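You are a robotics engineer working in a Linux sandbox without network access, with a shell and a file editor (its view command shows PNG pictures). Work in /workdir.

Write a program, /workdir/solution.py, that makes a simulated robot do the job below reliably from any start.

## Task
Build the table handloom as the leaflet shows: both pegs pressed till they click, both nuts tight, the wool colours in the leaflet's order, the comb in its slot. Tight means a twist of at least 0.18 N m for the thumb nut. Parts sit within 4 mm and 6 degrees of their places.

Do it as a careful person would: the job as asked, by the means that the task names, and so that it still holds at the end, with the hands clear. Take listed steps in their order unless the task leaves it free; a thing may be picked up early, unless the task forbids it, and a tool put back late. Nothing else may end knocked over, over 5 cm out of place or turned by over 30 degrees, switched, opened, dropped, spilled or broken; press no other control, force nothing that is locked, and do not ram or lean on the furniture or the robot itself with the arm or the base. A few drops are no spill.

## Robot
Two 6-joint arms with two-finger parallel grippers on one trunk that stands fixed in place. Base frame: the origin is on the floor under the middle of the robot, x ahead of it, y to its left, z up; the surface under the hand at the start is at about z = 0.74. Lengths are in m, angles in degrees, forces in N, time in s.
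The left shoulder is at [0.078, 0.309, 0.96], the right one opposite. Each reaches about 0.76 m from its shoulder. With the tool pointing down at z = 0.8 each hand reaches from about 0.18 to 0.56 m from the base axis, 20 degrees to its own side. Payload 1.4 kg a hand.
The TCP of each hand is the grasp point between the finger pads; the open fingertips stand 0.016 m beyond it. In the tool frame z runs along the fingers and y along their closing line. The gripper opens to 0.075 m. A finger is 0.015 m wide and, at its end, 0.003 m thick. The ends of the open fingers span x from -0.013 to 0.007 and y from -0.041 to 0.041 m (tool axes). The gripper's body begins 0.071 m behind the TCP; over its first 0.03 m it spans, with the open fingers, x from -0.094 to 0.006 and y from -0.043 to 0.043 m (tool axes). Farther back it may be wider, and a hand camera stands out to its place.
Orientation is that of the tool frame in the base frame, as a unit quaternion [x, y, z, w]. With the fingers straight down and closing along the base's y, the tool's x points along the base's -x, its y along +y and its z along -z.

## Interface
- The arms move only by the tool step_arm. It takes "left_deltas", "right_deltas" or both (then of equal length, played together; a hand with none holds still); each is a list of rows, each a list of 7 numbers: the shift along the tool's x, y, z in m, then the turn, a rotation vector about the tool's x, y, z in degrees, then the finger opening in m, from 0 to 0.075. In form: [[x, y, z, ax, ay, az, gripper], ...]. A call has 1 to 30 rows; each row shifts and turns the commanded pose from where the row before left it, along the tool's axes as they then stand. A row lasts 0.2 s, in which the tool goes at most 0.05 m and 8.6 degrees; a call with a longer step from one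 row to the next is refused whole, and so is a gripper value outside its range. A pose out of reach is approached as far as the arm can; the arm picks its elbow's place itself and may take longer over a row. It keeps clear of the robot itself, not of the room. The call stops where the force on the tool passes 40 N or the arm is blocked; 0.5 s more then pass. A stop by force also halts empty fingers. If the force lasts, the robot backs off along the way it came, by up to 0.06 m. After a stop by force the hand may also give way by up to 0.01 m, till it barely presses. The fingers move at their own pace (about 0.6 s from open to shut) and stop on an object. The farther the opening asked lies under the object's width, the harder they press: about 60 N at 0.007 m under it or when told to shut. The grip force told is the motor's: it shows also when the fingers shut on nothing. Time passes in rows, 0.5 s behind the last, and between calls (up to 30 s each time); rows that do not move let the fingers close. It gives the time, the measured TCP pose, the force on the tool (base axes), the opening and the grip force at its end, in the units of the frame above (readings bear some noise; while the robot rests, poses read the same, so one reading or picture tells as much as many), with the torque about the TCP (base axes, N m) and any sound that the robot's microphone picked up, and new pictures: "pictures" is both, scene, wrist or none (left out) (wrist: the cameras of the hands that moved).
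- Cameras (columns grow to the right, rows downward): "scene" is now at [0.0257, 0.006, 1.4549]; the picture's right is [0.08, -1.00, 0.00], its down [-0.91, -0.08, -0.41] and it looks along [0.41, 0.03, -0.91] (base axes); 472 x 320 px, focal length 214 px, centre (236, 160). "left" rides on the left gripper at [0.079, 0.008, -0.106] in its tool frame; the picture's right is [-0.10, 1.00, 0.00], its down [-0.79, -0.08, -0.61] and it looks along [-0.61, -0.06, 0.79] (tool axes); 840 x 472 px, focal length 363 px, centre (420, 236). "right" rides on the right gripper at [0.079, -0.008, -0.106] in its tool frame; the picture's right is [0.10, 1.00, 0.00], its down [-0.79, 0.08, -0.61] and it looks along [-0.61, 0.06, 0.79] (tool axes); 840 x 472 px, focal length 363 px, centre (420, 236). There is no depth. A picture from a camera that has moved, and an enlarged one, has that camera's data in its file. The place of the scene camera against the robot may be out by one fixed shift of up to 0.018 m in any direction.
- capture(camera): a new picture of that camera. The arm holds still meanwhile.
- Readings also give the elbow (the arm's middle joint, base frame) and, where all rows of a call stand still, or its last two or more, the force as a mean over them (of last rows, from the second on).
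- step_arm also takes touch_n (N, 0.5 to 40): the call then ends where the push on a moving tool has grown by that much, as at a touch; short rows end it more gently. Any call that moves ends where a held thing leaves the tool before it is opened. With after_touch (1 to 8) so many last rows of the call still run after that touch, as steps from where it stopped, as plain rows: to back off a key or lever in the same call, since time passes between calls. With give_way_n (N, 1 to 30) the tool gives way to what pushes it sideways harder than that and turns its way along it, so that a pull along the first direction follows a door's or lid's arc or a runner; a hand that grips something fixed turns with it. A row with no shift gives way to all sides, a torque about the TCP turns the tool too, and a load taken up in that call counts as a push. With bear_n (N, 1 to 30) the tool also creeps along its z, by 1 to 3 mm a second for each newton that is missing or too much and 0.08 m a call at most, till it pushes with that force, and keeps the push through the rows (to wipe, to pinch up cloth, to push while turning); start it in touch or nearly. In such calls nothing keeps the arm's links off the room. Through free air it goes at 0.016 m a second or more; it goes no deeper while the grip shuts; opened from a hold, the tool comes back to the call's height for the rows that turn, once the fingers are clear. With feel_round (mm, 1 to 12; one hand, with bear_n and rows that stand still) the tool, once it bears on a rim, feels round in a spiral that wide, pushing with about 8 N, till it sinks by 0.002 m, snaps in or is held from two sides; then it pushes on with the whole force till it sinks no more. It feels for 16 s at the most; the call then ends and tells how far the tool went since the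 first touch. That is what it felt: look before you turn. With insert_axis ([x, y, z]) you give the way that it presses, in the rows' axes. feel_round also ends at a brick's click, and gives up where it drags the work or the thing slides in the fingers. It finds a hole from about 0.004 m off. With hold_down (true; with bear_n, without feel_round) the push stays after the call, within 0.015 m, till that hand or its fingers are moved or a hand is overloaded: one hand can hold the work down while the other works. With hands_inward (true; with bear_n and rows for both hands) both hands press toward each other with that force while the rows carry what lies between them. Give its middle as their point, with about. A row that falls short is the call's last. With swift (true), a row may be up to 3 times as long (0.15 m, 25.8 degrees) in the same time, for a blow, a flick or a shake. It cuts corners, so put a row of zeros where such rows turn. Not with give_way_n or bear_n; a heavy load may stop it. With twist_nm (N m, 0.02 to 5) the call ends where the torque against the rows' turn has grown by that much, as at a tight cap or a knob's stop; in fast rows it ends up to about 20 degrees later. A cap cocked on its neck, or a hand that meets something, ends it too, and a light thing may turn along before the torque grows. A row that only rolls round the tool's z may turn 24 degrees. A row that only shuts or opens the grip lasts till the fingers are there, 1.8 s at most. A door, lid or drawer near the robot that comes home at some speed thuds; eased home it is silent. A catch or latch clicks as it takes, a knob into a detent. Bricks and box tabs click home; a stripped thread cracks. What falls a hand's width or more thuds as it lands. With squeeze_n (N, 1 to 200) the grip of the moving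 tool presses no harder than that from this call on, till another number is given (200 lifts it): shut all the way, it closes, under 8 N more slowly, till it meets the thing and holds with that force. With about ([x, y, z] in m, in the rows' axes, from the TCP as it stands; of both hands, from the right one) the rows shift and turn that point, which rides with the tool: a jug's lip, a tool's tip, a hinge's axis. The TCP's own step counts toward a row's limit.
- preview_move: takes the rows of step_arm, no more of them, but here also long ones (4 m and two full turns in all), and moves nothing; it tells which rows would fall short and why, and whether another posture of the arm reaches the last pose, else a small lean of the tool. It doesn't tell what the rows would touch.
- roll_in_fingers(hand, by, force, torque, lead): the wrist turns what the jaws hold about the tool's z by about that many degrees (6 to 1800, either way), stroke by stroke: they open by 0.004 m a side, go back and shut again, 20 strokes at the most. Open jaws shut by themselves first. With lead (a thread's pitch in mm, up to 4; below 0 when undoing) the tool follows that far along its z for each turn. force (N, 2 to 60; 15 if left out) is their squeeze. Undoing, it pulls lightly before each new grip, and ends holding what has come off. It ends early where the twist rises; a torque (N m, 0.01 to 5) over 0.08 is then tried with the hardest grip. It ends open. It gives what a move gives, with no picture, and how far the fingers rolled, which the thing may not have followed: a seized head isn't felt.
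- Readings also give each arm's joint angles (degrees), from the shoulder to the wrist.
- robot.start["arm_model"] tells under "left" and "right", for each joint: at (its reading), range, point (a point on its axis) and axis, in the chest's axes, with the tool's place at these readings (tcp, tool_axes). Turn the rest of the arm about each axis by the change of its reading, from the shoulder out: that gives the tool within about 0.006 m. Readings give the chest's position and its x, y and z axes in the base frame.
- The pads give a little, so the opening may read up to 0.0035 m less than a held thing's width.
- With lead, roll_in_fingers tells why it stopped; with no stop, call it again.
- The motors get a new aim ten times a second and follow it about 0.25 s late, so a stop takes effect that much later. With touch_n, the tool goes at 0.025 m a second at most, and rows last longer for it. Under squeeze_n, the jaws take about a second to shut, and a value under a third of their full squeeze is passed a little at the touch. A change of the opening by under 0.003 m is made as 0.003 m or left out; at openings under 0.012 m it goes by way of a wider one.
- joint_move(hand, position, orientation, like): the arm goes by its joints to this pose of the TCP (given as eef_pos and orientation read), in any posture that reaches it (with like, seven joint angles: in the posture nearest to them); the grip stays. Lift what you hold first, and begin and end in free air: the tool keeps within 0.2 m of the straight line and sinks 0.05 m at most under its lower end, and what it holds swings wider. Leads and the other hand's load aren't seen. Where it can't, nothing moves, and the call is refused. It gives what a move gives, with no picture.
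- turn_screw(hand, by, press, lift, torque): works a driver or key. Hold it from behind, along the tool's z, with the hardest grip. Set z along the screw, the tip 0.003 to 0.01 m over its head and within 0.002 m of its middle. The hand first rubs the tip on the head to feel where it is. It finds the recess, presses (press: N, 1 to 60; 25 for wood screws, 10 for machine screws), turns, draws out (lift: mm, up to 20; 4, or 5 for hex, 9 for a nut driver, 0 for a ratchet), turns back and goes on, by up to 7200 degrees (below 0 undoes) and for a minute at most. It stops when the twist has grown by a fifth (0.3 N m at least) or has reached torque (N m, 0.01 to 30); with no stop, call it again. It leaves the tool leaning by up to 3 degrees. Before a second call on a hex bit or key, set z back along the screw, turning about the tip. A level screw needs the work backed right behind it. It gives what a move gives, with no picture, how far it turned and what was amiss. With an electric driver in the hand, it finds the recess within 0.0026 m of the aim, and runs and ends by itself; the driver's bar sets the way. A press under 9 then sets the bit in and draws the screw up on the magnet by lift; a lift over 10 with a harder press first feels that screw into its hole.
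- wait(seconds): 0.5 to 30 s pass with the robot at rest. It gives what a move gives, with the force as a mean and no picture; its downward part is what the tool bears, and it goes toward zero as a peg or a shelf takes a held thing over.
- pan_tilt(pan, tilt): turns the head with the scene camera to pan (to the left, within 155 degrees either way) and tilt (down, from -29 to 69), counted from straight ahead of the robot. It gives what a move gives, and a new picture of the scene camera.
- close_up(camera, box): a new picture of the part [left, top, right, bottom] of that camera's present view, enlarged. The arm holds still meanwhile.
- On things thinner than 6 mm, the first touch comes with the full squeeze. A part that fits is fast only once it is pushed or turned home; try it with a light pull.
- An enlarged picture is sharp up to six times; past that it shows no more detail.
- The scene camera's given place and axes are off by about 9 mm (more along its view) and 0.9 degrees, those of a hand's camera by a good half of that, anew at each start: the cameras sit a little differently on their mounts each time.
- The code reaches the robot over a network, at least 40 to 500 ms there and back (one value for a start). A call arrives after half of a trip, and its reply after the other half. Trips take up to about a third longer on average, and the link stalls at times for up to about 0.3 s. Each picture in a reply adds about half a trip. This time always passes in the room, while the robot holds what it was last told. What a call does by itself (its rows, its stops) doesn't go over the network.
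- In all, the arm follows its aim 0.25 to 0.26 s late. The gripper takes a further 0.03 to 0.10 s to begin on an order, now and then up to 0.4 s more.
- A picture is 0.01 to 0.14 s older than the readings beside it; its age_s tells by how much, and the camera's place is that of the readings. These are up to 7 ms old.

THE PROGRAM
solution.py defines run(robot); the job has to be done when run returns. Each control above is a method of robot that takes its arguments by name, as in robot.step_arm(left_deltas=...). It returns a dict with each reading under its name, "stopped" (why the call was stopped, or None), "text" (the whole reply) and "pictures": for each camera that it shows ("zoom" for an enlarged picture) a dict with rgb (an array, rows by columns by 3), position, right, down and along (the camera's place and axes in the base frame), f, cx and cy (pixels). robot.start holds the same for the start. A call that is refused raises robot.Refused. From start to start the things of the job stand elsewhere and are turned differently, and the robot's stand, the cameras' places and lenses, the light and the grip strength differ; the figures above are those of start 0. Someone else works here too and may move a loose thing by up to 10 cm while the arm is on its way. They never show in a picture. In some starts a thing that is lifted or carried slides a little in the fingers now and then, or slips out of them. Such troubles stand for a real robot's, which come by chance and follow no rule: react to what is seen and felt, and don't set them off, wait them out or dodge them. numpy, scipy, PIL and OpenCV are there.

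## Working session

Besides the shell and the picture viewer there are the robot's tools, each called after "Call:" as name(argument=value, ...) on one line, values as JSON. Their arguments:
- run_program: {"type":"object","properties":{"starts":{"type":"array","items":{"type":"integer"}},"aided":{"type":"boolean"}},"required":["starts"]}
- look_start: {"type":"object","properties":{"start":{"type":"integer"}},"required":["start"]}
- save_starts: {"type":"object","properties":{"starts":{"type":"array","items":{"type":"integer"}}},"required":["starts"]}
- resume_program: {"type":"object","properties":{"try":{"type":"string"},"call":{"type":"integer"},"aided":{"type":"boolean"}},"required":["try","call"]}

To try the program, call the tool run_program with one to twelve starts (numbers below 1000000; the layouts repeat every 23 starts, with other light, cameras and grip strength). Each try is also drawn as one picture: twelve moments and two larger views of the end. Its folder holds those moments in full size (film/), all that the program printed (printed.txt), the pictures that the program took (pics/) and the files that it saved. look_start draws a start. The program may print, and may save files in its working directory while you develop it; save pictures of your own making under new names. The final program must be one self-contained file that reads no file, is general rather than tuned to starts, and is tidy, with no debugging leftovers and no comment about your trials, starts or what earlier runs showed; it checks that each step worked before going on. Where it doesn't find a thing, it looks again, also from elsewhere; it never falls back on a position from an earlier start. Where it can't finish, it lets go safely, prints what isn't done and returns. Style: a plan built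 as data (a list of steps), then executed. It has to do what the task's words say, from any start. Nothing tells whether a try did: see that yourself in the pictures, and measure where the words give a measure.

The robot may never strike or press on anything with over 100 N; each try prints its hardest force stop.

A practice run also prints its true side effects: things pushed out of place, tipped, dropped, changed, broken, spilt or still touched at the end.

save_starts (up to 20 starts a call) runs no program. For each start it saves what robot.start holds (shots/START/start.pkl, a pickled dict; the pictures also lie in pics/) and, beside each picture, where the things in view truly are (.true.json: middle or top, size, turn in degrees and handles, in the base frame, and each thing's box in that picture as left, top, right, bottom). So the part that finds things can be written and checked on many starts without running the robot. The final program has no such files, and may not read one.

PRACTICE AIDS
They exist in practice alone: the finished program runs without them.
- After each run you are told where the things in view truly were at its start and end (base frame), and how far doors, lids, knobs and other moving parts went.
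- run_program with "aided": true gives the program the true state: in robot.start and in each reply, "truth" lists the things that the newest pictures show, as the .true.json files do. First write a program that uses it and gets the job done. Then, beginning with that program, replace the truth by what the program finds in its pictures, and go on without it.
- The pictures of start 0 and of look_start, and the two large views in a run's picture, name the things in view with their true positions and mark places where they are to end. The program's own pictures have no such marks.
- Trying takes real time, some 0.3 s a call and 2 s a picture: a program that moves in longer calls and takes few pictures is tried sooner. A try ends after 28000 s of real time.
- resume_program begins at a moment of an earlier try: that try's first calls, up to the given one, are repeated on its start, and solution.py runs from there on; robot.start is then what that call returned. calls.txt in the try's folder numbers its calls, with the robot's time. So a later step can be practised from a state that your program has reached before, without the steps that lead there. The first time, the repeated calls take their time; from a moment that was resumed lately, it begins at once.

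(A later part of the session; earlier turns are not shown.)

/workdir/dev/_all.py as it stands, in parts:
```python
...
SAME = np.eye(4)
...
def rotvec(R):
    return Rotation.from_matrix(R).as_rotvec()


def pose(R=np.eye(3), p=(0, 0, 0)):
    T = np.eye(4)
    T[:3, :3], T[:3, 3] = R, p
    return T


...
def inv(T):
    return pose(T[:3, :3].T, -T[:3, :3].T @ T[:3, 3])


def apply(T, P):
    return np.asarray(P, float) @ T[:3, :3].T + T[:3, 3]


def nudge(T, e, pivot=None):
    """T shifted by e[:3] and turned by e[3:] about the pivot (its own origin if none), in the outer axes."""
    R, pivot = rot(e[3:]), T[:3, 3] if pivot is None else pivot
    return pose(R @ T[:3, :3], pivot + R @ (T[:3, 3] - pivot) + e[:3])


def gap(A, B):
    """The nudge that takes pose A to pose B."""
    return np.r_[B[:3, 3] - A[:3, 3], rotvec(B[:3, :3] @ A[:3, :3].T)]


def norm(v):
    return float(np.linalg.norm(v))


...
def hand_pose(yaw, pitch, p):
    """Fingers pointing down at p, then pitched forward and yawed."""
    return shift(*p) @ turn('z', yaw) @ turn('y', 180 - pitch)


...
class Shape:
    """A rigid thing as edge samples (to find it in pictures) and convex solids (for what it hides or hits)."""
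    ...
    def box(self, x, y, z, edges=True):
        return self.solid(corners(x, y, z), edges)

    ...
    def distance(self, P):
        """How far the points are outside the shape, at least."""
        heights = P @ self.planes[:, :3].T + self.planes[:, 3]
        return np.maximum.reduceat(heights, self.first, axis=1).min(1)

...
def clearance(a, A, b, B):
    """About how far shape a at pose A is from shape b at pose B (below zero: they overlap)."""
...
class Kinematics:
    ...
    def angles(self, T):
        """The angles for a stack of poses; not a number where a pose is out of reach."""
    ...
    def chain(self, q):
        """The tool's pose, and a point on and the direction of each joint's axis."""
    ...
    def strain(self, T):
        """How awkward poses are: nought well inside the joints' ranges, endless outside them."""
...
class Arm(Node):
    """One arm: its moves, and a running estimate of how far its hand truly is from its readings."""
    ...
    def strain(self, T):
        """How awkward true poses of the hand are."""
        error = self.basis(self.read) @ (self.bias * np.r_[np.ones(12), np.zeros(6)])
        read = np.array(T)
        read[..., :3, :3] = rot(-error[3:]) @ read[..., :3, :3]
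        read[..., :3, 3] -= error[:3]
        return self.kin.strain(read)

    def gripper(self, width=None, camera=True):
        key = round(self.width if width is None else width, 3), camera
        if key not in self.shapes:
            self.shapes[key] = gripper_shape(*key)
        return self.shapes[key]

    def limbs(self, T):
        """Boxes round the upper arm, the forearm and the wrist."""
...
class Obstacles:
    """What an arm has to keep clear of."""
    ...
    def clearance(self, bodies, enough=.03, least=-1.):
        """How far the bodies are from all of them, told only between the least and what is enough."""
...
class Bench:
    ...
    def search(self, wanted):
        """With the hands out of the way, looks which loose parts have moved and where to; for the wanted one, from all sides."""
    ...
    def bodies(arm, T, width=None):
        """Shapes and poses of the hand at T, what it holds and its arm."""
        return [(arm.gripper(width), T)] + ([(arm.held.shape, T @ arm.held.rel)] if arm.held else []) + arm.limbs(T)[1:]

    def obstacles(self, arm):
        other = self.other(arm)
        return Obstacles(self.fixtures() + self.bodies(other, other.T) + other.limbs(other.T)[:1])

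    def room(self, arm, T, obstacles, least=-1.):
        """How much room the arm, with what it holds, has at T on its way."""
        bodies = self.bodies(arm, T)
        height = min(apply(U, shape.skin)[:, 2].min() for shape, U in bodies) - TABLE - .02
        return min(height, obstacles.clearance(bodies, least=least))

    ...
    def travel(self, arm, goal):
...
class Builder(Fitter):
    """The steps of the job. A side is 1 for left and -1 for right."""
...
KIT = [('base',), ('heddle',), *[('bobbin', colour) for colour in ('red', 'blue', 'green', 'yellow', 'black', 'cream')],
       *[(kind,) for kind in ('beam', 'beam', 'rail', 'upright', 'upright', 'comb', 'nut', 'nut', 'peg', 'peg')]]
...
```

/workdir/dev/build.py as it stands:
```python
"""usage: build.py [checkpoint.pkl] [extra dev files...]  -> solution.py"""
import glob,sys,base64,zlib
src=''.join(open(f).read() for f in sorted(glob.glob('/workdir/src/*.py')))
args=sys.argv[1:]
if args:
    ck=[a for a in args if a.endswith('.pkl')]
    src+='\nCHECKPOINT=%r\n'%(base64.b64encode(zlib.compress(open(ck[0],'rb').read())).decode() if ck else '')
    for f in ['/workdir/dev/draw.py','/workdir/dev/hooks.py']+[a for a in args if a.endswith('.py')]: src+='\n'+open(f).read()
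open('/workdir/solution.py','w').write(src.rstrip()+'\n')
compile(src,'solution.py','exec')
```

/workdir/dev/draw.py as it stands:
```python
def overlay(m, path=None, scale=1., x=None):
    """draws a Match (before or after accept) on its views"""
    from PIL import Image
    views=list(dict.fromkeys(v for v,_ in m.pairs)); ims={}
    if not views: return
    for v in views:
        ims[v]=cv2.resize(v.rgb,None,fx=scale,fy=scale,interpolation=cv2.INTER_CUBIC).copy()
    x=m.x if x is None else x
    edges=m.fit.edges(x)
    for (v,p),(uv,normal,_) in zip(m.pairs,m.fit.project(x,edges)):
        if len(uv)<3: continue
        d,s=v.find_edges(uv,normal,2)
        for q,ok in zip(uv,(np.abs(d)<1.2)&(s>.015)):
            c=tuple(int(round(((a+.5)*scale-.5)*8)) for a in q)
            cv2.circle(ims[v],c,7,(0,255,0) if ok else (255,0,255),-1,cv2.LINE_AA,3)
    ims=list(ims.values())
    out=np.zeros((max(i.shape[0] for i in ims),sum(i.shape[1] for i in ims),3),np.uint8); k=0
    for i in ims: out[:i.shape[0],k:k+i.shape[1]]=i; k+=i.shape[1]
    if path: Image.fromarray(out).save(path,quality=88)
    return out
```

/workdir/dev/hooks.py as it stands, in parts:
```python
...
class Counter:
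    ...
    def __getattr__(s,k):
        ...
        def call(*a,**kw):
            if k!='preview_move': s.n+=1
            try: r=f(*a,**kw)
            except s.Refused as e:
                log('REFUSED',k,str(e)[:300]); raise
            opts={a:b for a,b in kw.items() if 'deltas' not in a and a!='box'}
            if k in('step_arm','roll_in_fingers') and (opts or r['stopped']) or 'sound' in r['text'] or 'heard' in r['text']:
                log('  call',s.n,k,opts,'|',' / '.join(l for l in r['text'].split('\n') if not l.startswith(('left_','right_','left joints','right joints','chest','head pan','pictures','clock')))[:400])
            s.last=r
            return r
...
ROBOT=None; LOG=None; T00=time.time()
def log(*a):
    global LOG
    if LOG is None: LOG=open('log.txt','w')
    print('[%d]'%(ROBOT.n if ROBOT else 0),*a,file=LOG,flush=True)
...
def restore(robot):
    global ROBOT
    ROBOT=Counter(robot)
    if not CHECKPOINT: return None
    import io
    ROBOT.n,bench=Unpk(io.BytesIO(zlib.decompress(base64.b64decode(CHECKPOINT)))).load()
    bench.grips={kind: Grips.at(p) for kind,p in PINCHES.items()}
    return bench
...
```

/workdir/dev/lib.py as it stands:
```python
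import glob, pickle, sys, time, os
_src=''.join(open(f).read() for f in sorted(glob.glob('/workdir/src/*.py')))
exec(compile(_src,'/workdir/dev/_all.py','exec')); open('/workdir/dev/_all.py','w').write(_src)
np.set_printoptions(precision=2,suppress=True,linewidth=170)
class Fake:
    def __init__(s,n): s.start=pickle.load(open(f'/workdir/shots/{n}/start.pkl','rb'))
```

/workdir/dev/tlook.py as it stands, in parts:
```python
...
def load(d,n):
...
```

```bash
cd /workdir && W=230 ./lg 028_start3 395 470 | head -40; echo; W=200 ./lg 028_start6 590 800 | grep -v checkpoint | head -110
```

```text
[395] look 395 ['right'] OK | r:base=33/0.94 r:heddle=89/0.98 r:yellow=27/0.63
[404] look 404 ['left', 'right', 'scene'] OK | l:base=30/1.00 l:heddle=119/0.88 r:base=57/1.00 r:heddle=72/0.99 s:base=28/0.64 s:heddle=21/0.24 s:upright=204/0.59
[404]    offset heddle [-44.1  -2.4  57.5  -0.9  -0.1   0.2]
[409] look 409 ['left', 'right', 'scene'] OK | l:base=28/1.00 l:heddle=118/0.92 r:base=57/1.00 r:heddle=72/0.99 s:base=50/0.88 s:heddle=23/0.22 s:upright=218/0.65
[409]    offset heddle [-44.7  -0.6  49.9  -0.   -0.3  -0.1]
[413] look 413 ['left', 'right', 'scene'] OK | l:base=22/1.00 l:heddle=111/0.88 r:base=57/0.98 r:heddle=68/0.99 s:base=49/0.90 s:heddle=23/0.22
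[413]    offset heddle [-35.6   2.6  21.3   0.1  -0.2  -0.1]
[417] look 417 ['left', 'right', 'scene'] OK | l:heddle=111/0.84 r:base=58/0.98 r:heddle=67/0.99 s:base=48/0.92 s:heddle=23/0.13
[417]    offset heddle [-32.8  -0.4  19.    0.   -0.   -0.1]
[421] look 421 ['left', 'right', 'scene'] OK | l:base=20/1.00 l:heddle=92/0.86 r:base=51/0.90 r:heddle=66/0.98 s:base=15/1.00 s:beam=16/0.56 s:upright=287/0.66
[421]    offset heddle [-1.1 -1.9 19.  -0.1  0.2 -0.1]
[430] look 430 ['left', 'right', 'scene'] OK | l:base=19/1.00 l:heddle=90/0.90 r:base=49/0.96 r:heddle=66/0.97 s:upright=278/0.69
[430]    offset heddle [-0.4 -0.2 19.2  0.2  0.1  0.1]
[435] look 435 ['left', 'right', 'scene'] OK | l:base=18/1.00 l:heddle=95/0.78 r:base=49/0.98 r:heddle=62/1.00 s:base=16/0.94 s:beam=18/0.44 s:upright=325/0.66
[435]    offset heddle [-1.2 -2.   1.2 -0.2  0.4 -0.1]
[441] look 441 ['left', 'right', 'scene'] OK | l:base=26/1.00 l:heddle=132/0.86 r:base=51/1.00 r:heddle=88/0.98 s:base=21/0.95 s:beam=20/0.45 s:upright=334/0.62
[441]    confirm ('rod', 1) True [-0.5 -1.5  0.3 -0.   1.7  0.1]
[441] === checkpoint s09 real 523s cpu 96s
[441] ##### STEP 9 ('hang_rod', 'beam', 2)
[441]    route right 1s 73
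[448] look 448 ['right', 'scene'] OK | r:base=18/0.56 r:beam=127/1.00 s:base=21/0.24 s:heddle=64/0.56 s:beam=171/0.88 s:beam=53/0.51 s:upright=349/0.29 s:peg=122/0.36
[450] look 450 ['right'] OK | r:beam=130/0.99
[455]    pinch right beam tilt 19 width 22.2 of 23.0
[457] look 457 ['right'] OK | r:beam=110/0.96
[463] look 463 ['left', 'right', 'scene'] OK | l:heddle=173/0.51 l:beam=176/0.95 l:upright=188/0.14 l:upright=235/0.61 r:base=19/0.16 r:heddle=78/0.46 r:beam=91/0.99 r:rail=372/0.67 r:upright=270/0.20 s:base=79/0.37 s:heddle=42/0.
[463] !!! TROUBLE Missing('the base is not where it was') offset:1752 <- offset:2283 <- align:1758 <- hang_rod:1966 <- carry_out:2143
[468] look 468 ['right'] OK | r:beam=108/0.99

[590] look 590 ['left', 'right', 'scene'] OK | l:rail=223/0.95 r:rail=295/0.88 s:rail=170/0.91
[590]    offset rail [-0.7  0.4 31.1  0.7  0.5 -0.1]
[593] look 593 ['left', 'right', 'scene'] OK | l:rail=223/0.95 r:rail=295/0.88 s:rail=170/0.94
[593]    offset rail [-0.7  0.5 31.1  0.7  0.6 -0.1]
[598] look 598 ['left', 'right', 'scene'] OK | l:rail=223/0.93 r:rail=296/0.89 s:rail=168/0.92
[598]    offset rail [ 0.2  0.2 28.2  0.2 -0.  -0.1]
[602] look 602 ['left', 'right', 'scene'] OK | l:rail=225/0.95 r:rail=295/0.88 s:rail=160/0.94
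[602]    offset rail [ 0.6 -0.2 21.9  0.1 -0.1  0.4]
[607] look 607 ['left', 'right', 'scene'] OK | l:rail=239/0.94 r:rail=281/0.89 s:rail=149/0.93
[607]    offset rail [-0.3  0.5  0.6  0.3  0.2  0.2]
[613] look 613 ['left', 'right', 'scene'] OK | l:rail=214/0.93 r:rail=371/0.93 s:rail=218/0.91
[613]    confirm ('rail', 0) True [-0.  -0.3 -0.1 -0.  -0.7  0.3]
[613] ##### STEP 11 ('set_nut', -1)
[619] look 619 ['left', 'scene'] OK | l:nut=97/0.95 s:nut=41/0.95
[621] look 621 ['left'] OK | l:nut=95/0.95
[626]    pinch left nut tilt 29 width 27.6 of 29.2
[628] look 628 ['left'] OK | l:nut=76/0.82
[631]   call 631 step_arm {} | stopped in row 14 (left hand): the held thing left the tool; the commanded pose is now the measured one
[631] !!! TROUBLE Missing('the nut is not where it was') check:1359 <- travel:1353 <- placing:1823 <- __enter__:141 <- set_nut:1983
[641] recovered; unknown: []
[645] look 645 ['left', 'scene'] OK | l:nut=97/0.55 s:nut=38/0.79
[648] look 648 ['left'] OK | l:nut=99/0.57
[653]    pinch left nut tilt 29 width 28.8 of 29.2
[655] look 655 ['left'] OK | l:nut=79/0.56
[662] look 662 ['left', 'right', 'scene'] OK | l:nut=87/0.53 r:base=27/1.00 r:nut=36/0.75
[662]    offset nut [-1.2  1.1 26.4  0.3 -1.4  0.1]
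[666] look 666 ['left', 'right', 'scene'] OK | l:nut=80/0.47 r:base=27/1.00 r:nut=31/0.74
[666]    offset nut [-0.8  0.6 13.9  0.2 -1.3  0.3]
[669] look 669 ['left', 'right', 'scene'] OK | l:nut=78/0.50 r:base=26/1.00 r:nut=30/0.80
[669]    offset nut [-0.8  0.5 13.9  0.  -2.   0.3]
[674] look 674 ['left', 'right', 'scene'] FAILED | l:nut=79/0.48 r:base=26/1.00 r:nut=27/0.59
[674] !!! TROUBLE Missing('the nut is not where it was') offset:1749 <- offset:2283 <- align:1758 <- insert:1784 <- set_nut:1984
[679] look 679 ['left', 'scene'] OK | l:nut=87/0.64
[679] recovered; unknown: []
[687] look 687 ['left', 'right', 'scene'] OK | l:nut=83/0.60 r:nut=39/0.56
[687]    offset nut [-0.5  0.2 24.9 -0.  -0.2  0.2]
[691] look 691 ['left', 'right', 'scene'] OK | l:nut=77/0.62 r:nut=35/0.43
[691]    offset nut [-0.2  0.2 12.9 -0.8 -0.6  0.3]
[694] look 694 ['left', 'right', 'scene'] OK | l:nut=80/0.55 r:nut=37/0.46
[694]    offset nut [-0.7  0.3 12.7 -0.5 -0.5  0.4]
[700] look 700 ['left', 'right', 'scene'] FAILED | l:nut=79/0.48 r:nut=36/0.56
[700] !!! TROUBLE Missing('the nut is not where it was') offset:1749 <- offset:2283 <- align:1758 <- insert:1784 <- set_nut:1984
[705] look 705 ['left', 'scene'] OK | l:nut=77/0.56
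[705] recovered; unknown: []
[710] look 710 ['left', 'right', 'scene'] OK | l:nut=79/0.49 r:nut=52/0.42 s:nut=31/0.71
[710]    offset nut [ 1.6  2.4 22.1 -0.1  0.1 -0. ]
[714] look 714 ['left', 'right', 'scene'] OK | l:nut=79/0.49 r:nut=47/0.49 s:nut=31/0.71
[714]    offset nut [-1.1 -0.7 15.1 -0.1  0.4 -0. ]
[717] look 717 ['left', 'right', 'scene'] OK | l:nut=80/0.53 r:nut=46/0.37 s:nut=31/0.65
[717]    offset nut [-1.5 -0.9 14.7 -0.4  0.6 -0. ]
[722] look 722 ['left', 'right', 'scene'] OK | l:nut=87/0.61 r:nut=45/0.51 s:nut=31/0.61
[722]    offset nut [ 0.3 -0.5 10.2 -1.  -0.7  0.1]
[727] look 727 ['left', 'right', 'scene'] OK | l:nut=86/0.59 r:nut=47/0.55 s:nut=32/0.59
[727]    offset nut [-0.3  0.4  9.8 -0.8 -0.7  0.2]
[732] look 732 ['left', 'right', 'scene'] OK | l:nut=86/0.58 r:nut=46/0.57 s:nut=33/0.76
[732]    offset nut [ 0.3  0.1  8.7 -0.   0.1 -0.1]
[736] look 736 ['left', 'right', 'scene'] OK | l:nut=87/0.60 r:nut=45/0.49 s:nut=33/0.64
[736]    offset nut [ 0.2 -0.5  8.6 -1.6 -1.3 -0.1]
[740] look 740 ['left', 'right', 'scene'] OK | l:nut=85/0.54 r:nut=47/0.45 s:nut=34/0.53
[740]    offset nut [ 0.3 -0.9  8.6 -0.1 -0.5  0.2]
[744] look 744 ['left', 'right', 'scene'] OK | l:nut=75/0.64 r:nut=35/0.31 s:nut=32/0.84
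[744]    offset nut [ 3.  -3.3 10.1 -8.1 -8.  -0.5]
[748] look 748 ['left', 'right', 'scene'] OK | l:nut=76/0.66 r:nut=39/0.23 s:nut=40/0.88
[748]    offset nut [ 3.7 -3.4  9.9 -3.8 -3.5  0.6]
[752] look 752 ['left', 'right', 'scene'] OK | l:nut=76/0.63 r:nut=35/0.31 s:nut=32/0.72
[752]    offset nut [ 3.5 -2.7 10.1 -7.  -7.1  0.7]
[761] look 761 ['left', 'right', 'scene'] OK | l:nut=77/0.62 r:nut=37/0.30 s:beam=21/0.38 s:nut=42/0.90
[761]    offset nut [ 2.5 13.1  4.2 -2.7 -2.3  2.2]
[770] look 770 ['left', 'right', 'scene'] OK | l:nut=77/0.65 r:nut=38/0.32 s:nut=42/0.86
[770]    offset nut [ 2.5 14.   3.6 -2.4 -1.7  2.1]
[779] look 779 ['left', 'right', 'scene'] OK | l:nut=77/0.62 r:nut=37/0.32 s:beam=23/0.39 s:nut=43/0.84
[779]    offset nut [ 1.9 14.8  2.8 -2.4 -1.8  2.2]
[779] !!! TROUBLE Trouble('the nut cannot be brought over its place') align:1763 <- insert:1784 <- set_nut:1984 <- carry_out:2143
[784] look 784 ['left', 'scene'] OK | l:nut=77/0.57 s:nut=42/0.83
[784] recovered; unknown: []
[787]   call 787 step_arm {} | stopped in row 6 (left hand): the held thing left the tool; the commanded pose is now the measured one
[787] GAVE UP Traceback (most recent call last):
  File "solution.py", line 2334, in run
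    try: b.carry_out(*step)
         ~~~~~~~~~~~^^^^^^^
  File "solution.py", line 2143, in carry_out
    return getattr(self, step)(*arguments)
           ~~~~~~~~~~~~~~~~~~~^^^^^^^^^^^^
  File "solution.py", line 1983, in set_nut
    with self.placing(('nut', side), part, place, [(0, 0, .022)]) as goal:
         ~~~~~~~~~~~~^^^^^^^^^^^^^^^^^^^^^^^^^^^^^^^^^^^^^^^^^^^^
    return next(self.gen)
  File "solution.py", line 1820, in placing
    turned = alike[self.fetch(part, station)]
                   ~~~~~~~~~~^^^^^^^^^^^^^^^
  File "solution.py", line 1692, in fetch
    if not self.set_down(part, self.table_station(part)):
           ~~~~~~~~~~~~~^^^^^^^^^^^^^^^^^^^^^^^^^^^^^^^^
  File "solution.py", line 1662, in set_down
    self.travel(arm, shift(z=.03) @ T @ inv(part.rel))
    ~~~~~~~~~~~^^^^^^^^^^^^^^^^^^^^^^^^^^^^^^^^^^^^^^^
  File "solution.py", line 1353, in travel
    self.check(arm, arm.follow(path))
    ~~~~~~~~~~^^^^^^^^^^^^^^^^^^^^^^^
  File "solution.py", line 1361, in check
    raise Trouble(f'the {arm.side} arm was stopped: {reply["stopped"]}')
<run_path>.Trouble: the left arm was stopped: stopped in row 6 (left hand): the held thing left the tool; the commanded pose is now the measured one

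[790] look 790 ['left'] OK | l:base=102/0.75 l:nut=51/0.41
```

```bash
cd /workdir && W=170 ./lg 028_start5 1300 1410 | grep -E 'offset|TROUBLE|pinch|confirm|recov'; W=170 ./lg 028_start7 1385 1460 | grep -E 'offset|TROUBLE|pinch|confirm|recov'; W=200 ./lg 028_start7 225 290| grep -v checkp; W=250 ./lg 028_start7 19 30 | grep -v checkp; W=250 ./lg 028_start6 370 396 | grep -v checkp; grep -h 'wring' runs/028*/log.txt; grep -h 'pinch.*nut' runs/02[78]*/log.txt | cut -d' ' -f5- | tr '\n' ';'
```

```text
[1302]    offset comb [ 3.6 -2.1 27.5 -1.8 -2.1 -0.4]
[1306]    offset comb [-1.2  1.3 25.9  2.   1.2  0.4]
[1311]    offset comb [-1.4 -0.1  3.7  1.2  0.7  0.8]
[1315]    offset comb [-1.6  0.   3.9  0.3  0.3  0.6]
[1319]    offset comb [-1.5  0.1  4.   0.4  0.2  0.5]
[1320] !!! TROUBLE Trouble('the comb does not go home') lower:1802 <- slot_comb:1998 <- carry_out:2143
[1325] recovered; unknown: []
[1329]    offset comb [-1.1 -1.8 45.2 -0.6 -0.3 -0.3]
[1334]    offset comb [-1.1  0.7 37.6  0.1 -0.4 -0.1]
[1337]    offset comb [-1.2  0.5 37.5 -0.1 -0.4 -0.3]
[1343]    offset comb [-0.1  0.4 31.5 -0.4  0.2 -0.2]
[1347]    offset comb [-0.9 -0.9 21.1 -0.   0.1 -0.3]
[1352]    offset comb [ 0.6  1.   3.7  1.3  0.1 -0.1]
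[1356]    offset comb [ 0.4  0.9  4.   0.9  0.3 -0. ]
[1360]    offset comb [0.7 0.6 4.  0.3 0.  0.1]
[1361] !!! TROUBLE Trouble('the comb does not go home') lower:1802 <- slot_comb:1998 <- carry_out:2143
[1366] recovered; unknown: []
[1371]    offset comb [-0.4 -2.2 46.8 -0.5  0.3 -0.2]
[1376]    offset comb [ 0.  -0.1 37.9 -0.  -0.2 -0. ]
[1379]    offset comb [ 0.  -0.2 37.9 -0.3 -0.3  0. ]
[1385]    offset comb [-0.5  0.5 31.4 -0.4 -0.2 -0.2]
[1389]    offset comb [-1.2  0.2 24.4 -0.1 -0.2  0.2]
[1394]    offset comb [-0.6 -0.5  0.7  0.8  0.3  0.1]
[1400]    confirm ('comb', 0) True [-0.7 -0.5 -0.   0.7  0.1  0.3]
[1386]    offset comb [ 1.1 -0.8 31.9  0.2 -0.1 -0.1]
[1391]    offset comb [ 0.1 -0.6 32.4 -0.2 -0.1  0.2]
[1395]    offset comb [-0.8  2.5 26.4  2.7  0.6  0.4]
[1399]    offset comb [-0.9  0.4 24.5 -1.7 -0.3  0.1]
[1404]    offset comb [-1.6  1.1  4.3  0.1  0.4  0.6]
[1408]    offset comb [-1.7  1.2  4.2  0.3  0.3  0.6]
[1412]    offset comb [-1.8  1.3  4.2  0.5  0.4  0.6]
[1413] !!! TROUBLE Trouble('the comb does not go home') lower:1802 <- slot_comb:1998 <- carry_out:2143
[1418] recovered; unknown: []
[1422]    offset comb [ 0.1 -2.7 44.3 -2.  -0.9 -0.9]
[1426]    offset comb [ 0.1  0.3 39.  -0.4 -0.3 -0.2]
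[1429]    offset comb [ 0.1  0.2 39.  -0.4 -0.3 -0.3]
[1434]    offset comb [ 0.4 -0.1 32.3  0.2 -0.1  0.1]
[1438]    offset comb [-0.3 -0.6 24.6  0.4 -0.1 -0.3]
[1443]    offset comb [-1.4  0.4  0.4  1.   0.8  0.7]
[1449]    confirm ('comb', 0) True [-0.8 -0.4 -0.2  0.5  0.2  0.1]
[226] look 226 ['left', 'right', 'scene'] OK | l:base=110/0.97 l:upright=310/0.86 r:base=185/0.94 r:upright=333/0.86 s:base=19/1.00 s:upright=174/0.86
[226]    offset upright [-0.2  0.  24.1  0.1 -0.1 -0.1]
[231] look 231 ['left', 'right', 'scene'] OK | l:base=107/0.98 l:upright=312/0.83 r:base=173/0.94 r:upright=325/0.85 s:upright=152/0.86
[231]    offset upright [-0.1  0.1  4.   0.  -0.1 -0.2]
[235] look 235 ['left', 'right', 'scene'] OK | l:base=107/0.96 l:upright=310/0.85 r:base=168/0.96 r:upright=323/0.87 s:upright=151/0.80
[235]    offset upright [-0.3  0.1 -0.7 -0.   0.2 -0.2]
[241] look 241 ['left', 'right', 'scene'] OK | l:base=107/0.98 l:upright=396/0.89 r:base=260/0.93 r:upright=314/0.86 s:base=23/1.00 s:upright=236/0.81
[241]    confirm ('upright', -1) True [-0.1 -0.1 -0.5 -0.1  0.1  0. ]
[241] ##### STEP 5 ('press_peg', 1)
[245] look 245 ['right', 'scene'] OK | r:peg=124/0.91 s:peg=61/0.97
[247] look 247 ['right'] OK | r:peg=128/0.91
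[251]    pinch right peg tilt 0 width 20.4 of 22.0
[253] look 253 ['right'] OK | r:red=187/0.68 r:peg=76/0.80
[262] look 262 ['left', 'right', 'scene'] OK | l:base=237/0.97 l:peg=22/1.00 r:base=98/1.00 r:peg=76/0.92 s:base=17/1.00
[262]    offset peg [ 1.3 -2.3 41.8 -0.2 -0.8 -0.4]
[271] look 271 ['left', 'right', 'scene'] OK | l:base=234/0.98 l:peg=22/1.00 r:base=97/1.00 r:peg=76/0.92 s:base=16/1.00
[271]    offset peg [ 1.2 -2.1 41.3 -0.3 -0.9 -0.3]
[271] !!! TROUBLE Trouble('the peg cannot be brought over its place') align:1763 <- insert:1782 <- press_peg:1959 <- carry_out:2143
[276] look 276 ['right', 'scene'] OK | r:base=92/0.99 r:peg=74/0.93 s:base=15/1.00
[276] recovered; unknown: []
[280] look 280 ['left', 'right', 'scene'] OK | l:base=224/0.97 l:peg=20/1.00 r:base=92/1.00 r:peg=75/0.92 s:base=15/1.00
[280]    offset peg [ 0.1 -1.1 35.5 -0.4 -0.2  0.2]
[285] look 285 ['left', 'right', 'scene'] OK | l:base=207/0.98 l:peg=20/0.95 r:base=82/0.98 r:upright=169/0.69 r:peg=76/0.91
[285]    offset peg [-0.2  0.1 26.1 -0.3 -0.1  0.3]
[288] look 288 ['left', 'right', 'scene'] OK | l:base=207/0.98 l:peg=20/0.90 r:base=82/0.99 r:upright=169/0.69 r:peg=76/0.92
[288]    offset peg [-0.2  0.1 26.1 -0.4 -0.1  0.3]
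[21] look 021 ['right'] OK | r:base=319/0.91
[21] ##### STEP 2 ('draw_base',)
[28] look 028 ['left', 'scene'] OK | l:base=339/0.91 l:rail=196/0.31 s:base=277/0.93
[28] !!! TROUBLE Missing('the rail is not where it was') reach:1517 <- draw_base:1931 <- carry_out:2143
[373]    pinch right beam tilt 9 width 22.2 of 23.0
[375] look 375 ['right'] OK | r:base=53/0.89 r:blue=19/0.47 r:cream=32/0.69 r:beam=106/0.95
[378]   call 378 step_arm {} | stopped in row 5 (right hand): the held thing left the tool; the commanded pose is now the measured one
[378] !!! TROUBLE Missing('the beam is not where it was') check:1359 <- travel:1353 <- placing:1823 <- __enter__:141 <- hang_rod:1965
[390] recovered; unknown: []
[395] look 395 ['right', 'scene'] OK | r:base=66/0.80 r:heddle=80/0.24 r:blue=51/0.51 r:beam=128/0.98 s:base=148/1.00 s:beam=145/0.87
[395] !!! TROUBLE Missing('the heddle is not where it was') reach:1517 <- take:1537 <- pick:1548 <- fetch:1683 <- placing:1820
[751]    wring True -0.03 0.11 0.12 0.15 0.23 0.25 0.32 0.36 0.45 0.50 0.10
[932]    wring True 0.06 0.06 0.08 0.10 0.16 0.14 0.17 0.19 0.20 0.21 0.26 0.28 0.35 0.33 0.36 0.38 0.28 0.20 0.06
[715]    wring True 0.01 0.11 0.17 0.17 0.19 0.30 0.30 0.20 0.14 0.12 0.21 0.29 0.40 0.44 0.49 0.10
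[890]    wring True -0.01 0.11 0.12 0.21 0.21 0.28 0.30 0.42 0.45 0.09
[824]    wring True 0.00 0.08 0.14 0.19 0.26 0.20 0.16 0.24 0.28 0.33 0.37 0.47 0.50 0.12
[1008]    wring True 0.03 0.12 0.17 0.20 0.18 0.24 0.29 0.32 0.35 0.35 0.45 0.40 0.60 0.58 0.06
pinch left nut tilt 30 width 27.5 of 29.2;pinch left nut tilt 9 width 27.5 of 29.2;pinch left nut tilt 30 width 27.3 of 29.2;pinch left nut tilt 9 width 27.9 of 29.2;pinch left nut tilt 40 width 27.9 of 29.2;pinch left nut tilt 10 width 27.9 of 29.2;pinch left nut tilt 39 width 27.8 of 29.2;pinch left nut tilt 19 width 27.5 of 29.2;pinch left nut tilt 29 width 27.6 of 29.2;pinch left nut tilt 29 width 28.8 of 29.2;pinch left nut tilt 40 width 27.2 of 29.2;pinch left nut tilt 19 width 27.8 of 29.2;
```

```bash
cd /workdir && cat > dev/p9.py <<'EOF'

def run(robot):
    restore(robot); b=Builder(ROBOT,KIT); rng=np.random.default_rng(1); data=[]
    b.furniture.append((Shape().box((.25,.7),(-.7,.7),(.7,.8),False),SAME))
    for arm in b.arms: b.travel(arm,arm.home)
    for k in range(8):
        one,two=b.arms if k%2==0 else b.arms[::-1]
        b.travel(two,two.home)
        while True:
            T=hand_pose(-one.sign*rng.uniform(-20,130),rng.uniform(-10,75),(rng.uniform(.28,.42),one.sign*rng.uniform(-.05,.15),rng.uniform(.88,1.)))
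            if one.strain(T[None])[0]<1.5 and b.room(one,T,b.obstacles(one))>.02: break
        b.travel(one,T); b.travel(two,hand_pose(-two.sign*40,20,(.33,two.sign*.33,1.0)))
        ob=Obstacles(b.bodies(one,one.T)+one.limbs(one.T)[:1])
        for j in range(45):
            while True:
                G=hand_pose(-two.sign*rng.uniform(-40,140),rng.uniform(-30,85),(rng.uniform(.25,.48),rng.uniform(-.2,.2),rng.uniform(.82,1.1)))
                if np.isfinite(two.strain(G[None])[0]) and -.04<ob.clearance(b.bodies(two,G))<0: break
            q0,q1=two.kin.angles(np.array([two.read,G])); path=[two.kin.chain(q0+(q1-q0)*s)[0] for s in np.r_[np.linspace(0,.5,6)[1:],np.linspace(.5,1,26)[1:]]]
            rows=[];P=two.aim
            for U in path:
                D=inv(P)@U; rows.append([float(v) for v in (*D[:3,3],*np.degrees(rotvec(D[:3,:3])),.05)]); P=U
            try: r=robot.preview_move(**{two.side+'_deltas':rows})
            except robot.Refused as e: log('refused',e); continue
            data.append((one.side,one.read,path,r['text']))
            if j<2: log(r['text'][:500],list(r))
    pickle.dump(data,open('guard.pkl','wb'))
EOF
python dev/build.py dev/p9.py
```

```text
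(no output)
```

Call:
run_program(starts=[0], aided=true)

```text
start 0: the program ran to its end; ended at 261 s after 398 calls; force stops 0; side effects: none; picture: runs/030_start0/film.png
truly, at the start (base frame, m): loom base middle [0.548, 0.055, 0.767], turned -99.0 degrees; warp beam middle [0.501, -0.165, 0.757], turned -1.0 degrees; red heddle rod middle [0.501, -0.212, 0.754], turned -1.0 degrees; warp beam middle [0.5, -0.258, 0.757], turned -1.0 degrees; loom upright middle [0.547, 0.465, 0.754], turned -93.0 degrees; loom upright middle [0.537, 0.377, 0.754], turned -93.0 degrees; bobbin rail middle [0.489, 0.286, 0.766], turned -7.0 degrees; red wool bobbin middle [0.604, -0.314, 0.764], turned -91.0 degrees; blue wool bobbin middle [0.444, -0.311, 0.764], turned -91.0 degrees; cream wool bobbin middle [0.523, -0.373, 0.764], turned -91.0 degrees; green wool bobbin middle [0.603, -0.374, 0.764], turned -91.0 degrees; yellow wool bobbin middle [0.443, -0.372, 0.764], turned -91.0 degrees; black wool bobbin middle [0.524, -0.312, 0.764], turned -91.0 degrees; small beating comb middle [0.371, 0.392, 0.755], turned 173.0 degrees; warping peg middle [0.364, -0.31, 0.77], turned -91.0 degrees; thumb nut middle [0.369, 0.496, 0.755], turned -97.0 degrees
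truly, at the end (base frame, m): loom base middle [0.548, 0.055, 0.767], turned -99.0 degrees; warp beam middle [0.501, -0.165, 0.757], turned -1.0 degrees; red heddle rod middle [0.501, -0.212, 0.754], turned -1.0 degrees; warp beam middle [0.5, -0.258, 0.757], turned -1.0 degrees; loom upright middle [0.547, 0.465, 0.754], turned -93.0 degrees; loom upright middle [0.537, 0.377, 0.754], turned -93.0 degrees; bobbin rail middle [0.489, 0.286, 0.766], turned -7.0 degrees; red wool bobbin middle [0.604, -0.314, 0.764], turned -91.0 degrees; blue wool bobbin middle [0.444, -0.311, 0.764], turned -91.0 degrees; cream wool bobbin middle [0.523, -0.373, 0.764], turned -91.0 degrees; green wool bobbin middle [0.603, -0.374, 0.764], turned -91.0 degrees; yellow wool bobbin middle [0.443, -0.372, 0.764], turned -91.0 degrees; black wool bobbin middle [0.524, -0.312, 0.764], turned -91.0 degrees; small beating comb middle [0.371, 0.392, 0.755], turned 173.0 degrees; warping peg middle [0.364, -0.31, 0.77], turned -91.0 degrees; thumb nut middle [0.369, 0.496, 0.755], turned -97.0 degrees
```

```bash
cd /workdir && head -c 2200 runs/030_start0/log.txt; echo; sed -n 8,14p runs/030_start0/calls.txt; python - <<'EOF'
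import pickle,re,collections
d=pickle.load(open('/workdir/runs/030_start0/guard.pkl','rb'))
c=collections.Counter()
for s,T,p,t in d:
    m=re.search(r'row (\d+): ([^;]*);',t); c[m[2] if m else re.sub(r'[\d.]+','#',t[:60])]+=1
print(c)
EOF
```

```text
[5] every row is in reach ['stopped', 'text', 'every row is in reach', 'truth', 'pictures']
[5] right hand would fall short: row 30 (row 30: the arm would meet the other arm; short by 0.005 m and 1.0 degrees; no clear posture reaches the last pose from here; it does with the tool turned by [8.0, -11.0, 6.0] degrees about the base axes) ['stopped', 'text', 'right hand would fall short', 'truth', 'pictures']
[10] left hand would fall short: row 11, 12, 13, 14, 15, 16, 17, 18, 19, 20, 21, 22, 23, 24, 25, 26, 27, 28, 29, 30 (row 11: the arm would meet the other arm; short by 0.005 m and 1.0 degrees; no clear posture reaches the last pose from here; it does with the tool turned by [2.0, -6.0, 29.0] degrees about the base axes) ['stopped', 'text', 'left hand would fall short', 'truth', 'pictures']
[10] left hand would fall short: row 15, 16, 17, 18, 19, 20, 21, 22, 23, 24, 25, 26, 27, 28, 29, 30 (row 15: the arm would meet the other arm; short by 0.005 m and 1.0 degrees; no clear posture reaches the last pose from here; it does with the tool turned by [7.0, -21.0, 20.0] degrees about the base axes) ['stopped', 'text', 'left hand would fall short', 'truth', 'pictures']
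[15] right hand would fall short: row 22, 23, 24, 25, 26, 27, 28, 29, 30 (row 22: the arm would meet the other arm; short by 0.01 m and 0.0 degrees; no clear posture reaches the last pose from here) ['stopped', 'text', 'right hand would fall short', 'truth', 'pictures']
[15] right hand would fall short: row 27, 28, 29, 30 (row 27: the arm would meet the other arm; short by 0.009 m and 1.0 degrees; no clear posture reaches the last pose from here; it does with the tool turned by [19.0, 22.0, 4.0] degrees about the base axes) ['stopped', 'text', 'right hand would fall short', 'truth', 'pictures']
[20] left hand would fall short: row 8, 9, 10, 11, 12, 13, 14, 15, 16, 17, 18, 19, 20, 21, 22, 23, 24, 25, 26, 27, 28, 29, 30 (row 8: the arm would meet the other arm; short by 0.004 m and 1.0 degrees; another posture of the arm reaches the last pose) ['stopped', 'text', 'left hand would fall short', 'truth', 'pictures']
[20] left hand would fall short: row 23, 24, 25, 26, 27, 28, 29, 30 (row 23: the arm would mee
8 21.8 s preview_move
9 22.0 s preview_move
10 22.2 s preview_move
11 22.5 s preview_move
12 22.6 s preview_move
13 22.9 s preview_move
14 23.1 s preview_move
Counter({'the arm would meet the other arm': 281, 'every row is in reach': 79})
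```

```bash
cd /workdir && sed -i "s/            if k!='preview_move': s.n+=1/            s.n+=1/" dev/hooks.py && cat > dev/guard.py <<'EOF'
exec(open('/workdir/dev/lib.py').read())
import collections
d=pickle.load(open('/workdir/runs/030_start0/guard.pkl','rb'))
arms={s:Arm(Fake(0),s) for s in('left','right')}
names=['hand','upper','fore','neck','wrist']
def bodies(a,T): return [(a.gripper(.06),T)]+a.limbs(T)
def clr(a,A,b,B):
    T=inv(B)@A
    return min(b.distance(apply(T,a.skin)).min(),a.distance(apply(inv(T),b.skin)).min())
def closest(s,T,U):
    one,two=arms[s],arms['left' if s=='right' else 'right']
    return min((clr(*a,*b),*sorted((names[i],names[j]))) for i,a in enumerate(bodies(one,T)) for j,b in enumerate(bodies(two,U)))
if __name__=='__main__':
  out=collections.defaultdict(list); ok=[]
  for s,T,p,t in d:
    m=re.search(r'row (\d+): the arm',t)
    if m:
        k=int(m[1])-1; a,b=closest(s,T,p[k-1]),closest(s,T,p[k])
        out[b[1:]].append(int(500*(a[0]+b[0])))
    else: ok.append(int(1000*min(closest(s,T,U)[0] for U in p[-8:])))
  for k,v in out.items(): print(k,len(v),sorted(v)[::max(1,len(v)//25)],max(v))
  print(sorted(ok)[::4])
EOF
python dev/guard.py
```

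```text
('hand', 'wrist') 48 [-21, -21, -18, -16, -12, -12, -11, -11, -10, -10, -10, -10, -9, -8, -7, -5, -5, -4, -2, -2, -2, -1, 0, 0, 2, 2, 2, 3, 3, 3, 3, 4, 4, 5, 6, 6, 6, 6, 7, 7, 8, 8, 9, 14, 14, 16, 31, 33] 33
('hand', 'hand') 224 [-27, -23, -20, -19, -19, -19, -18, -18, -17, -16, -15, -13, -12, -11, -9, -9, -7, -7, -5, -3, -1, 0, 1, 4, 5, 7, 11, 16] 29
('hand', 'neck') 7 [-9, 4, 6, 6, 7, 18, 19] 19
('fore', 'hand') 2 [-18, -9] -9
[-20, -19, -19, -19, -19, -19, -18, -16, -14, -13, -9, -8, -7, -6, -5, -3, -1, 0, 1, 4]
```

```bash
cd /workdir && cat > dev/t.py <<'EOF'
__name__='x'; exec(open('/workdir/dev/guard.py').read())
from scipy.optimize import differential_evolution
S=[]
for s,T,p,t in d:
    m=re.search(r'row (\d+): the arm',t); o='left' if s=='right' else 'right'
    if m:
        k=int(m[1])-1; U=nudge(p[k-1],gap(p[k-1],p[k])*.5); kind=1
    else: U=p[-1]; kind=0
    fr=[]
    for side,P in((s,T),(o,U)):
        a=arms[side]; q=a.kin.angles(P); _,pt,ax=a.kin.chain(q)
        fr.append((P,pose(np.c_[np.cross(ax[3],ax[4]),ax[3],ax[4]],pt[4]),pt[3]))
    S.append((kind,fr,closest(s,T,U)[0]))
kind=np.array([s[0] for s in S]); base=np.array([s[2] for s in S])
g=arms['left'].gripper(.06)
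H=np.array([[f[0] for f in s[1]] for s in S]); Wf=np.array([[f[1] for f in s[1]] for s in S]); Hi=np.linalg.inv(H)
def model(x):
    sp=x.reshape(-1,4); out=base.copy()
    C=np.einsum('nsij,kj->nski',Wf[...,:3,:3],sp[:,:3])+Wf[...,None,:3,3]
    for a in (0,1):
        L=np.einsum('nij,nkj->nki',Hi[:,1-a,:3,:3],C[:,a])+Hi[:,1-a,None,:3,3]
        out=np.minimum(out,(g.distance(L.reshape(-1,3)).reshape(len(S),-1)-sp[:,3]).min(1))
    dd=np.linalg.norm(C[:,0,:,None]-C[:,1,None],axis=-1)-sp[:,3,None]-sp[None,:,3]
    return np.minimum(out,dd.min((1,2)))
def cost(x):
    m=model(x)*1000
    return (np.maximum(m[kind==1]-3,0)**2).sum()*10+np.maximum(-m,0).sum()
print('neck',arms['left'].kin.neck,'wrist',arms['left'].kin.wrist)
for n in (1,2):
    r=differential_evolution(cost,[(-.1,.05),(-.03,.03),(-.06,.1),(.02,.1)]*n,seed=0,maxiter=60,popsize=12,tol=1e-3,polish=False)
    m=model(r.x)*1000; print((r.x*1000).round().reshape(-1,4),r.fun,np.sort(m[kind==1])[-12:].round(),np.percentile(m[kind==1],[10,50]),np.percentile(base[kind==1]*1000,[10,50]))
EOF
python dev/t.py
```

```text
neck 0.07404165740780598 wrist [-0.04  0.   -0.17]
[[-33.  10.  85.  38.]] 5389.724239663841 [3. 3. 3. 3. 3. 4. 5. 5. 5. 7. 7. 8.] [-22.73 -14.53] [-19.86  -8.04]
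[[-67. -27. -11.  27.]
 [ -4.   9.  77.  34.]] 4548.209233466063 [2. 2. 2. 3. 3. 3. 4. 4. 4. 4. 5. 5.] [-21.71 -13.14] [-19.86  -8.04]
```

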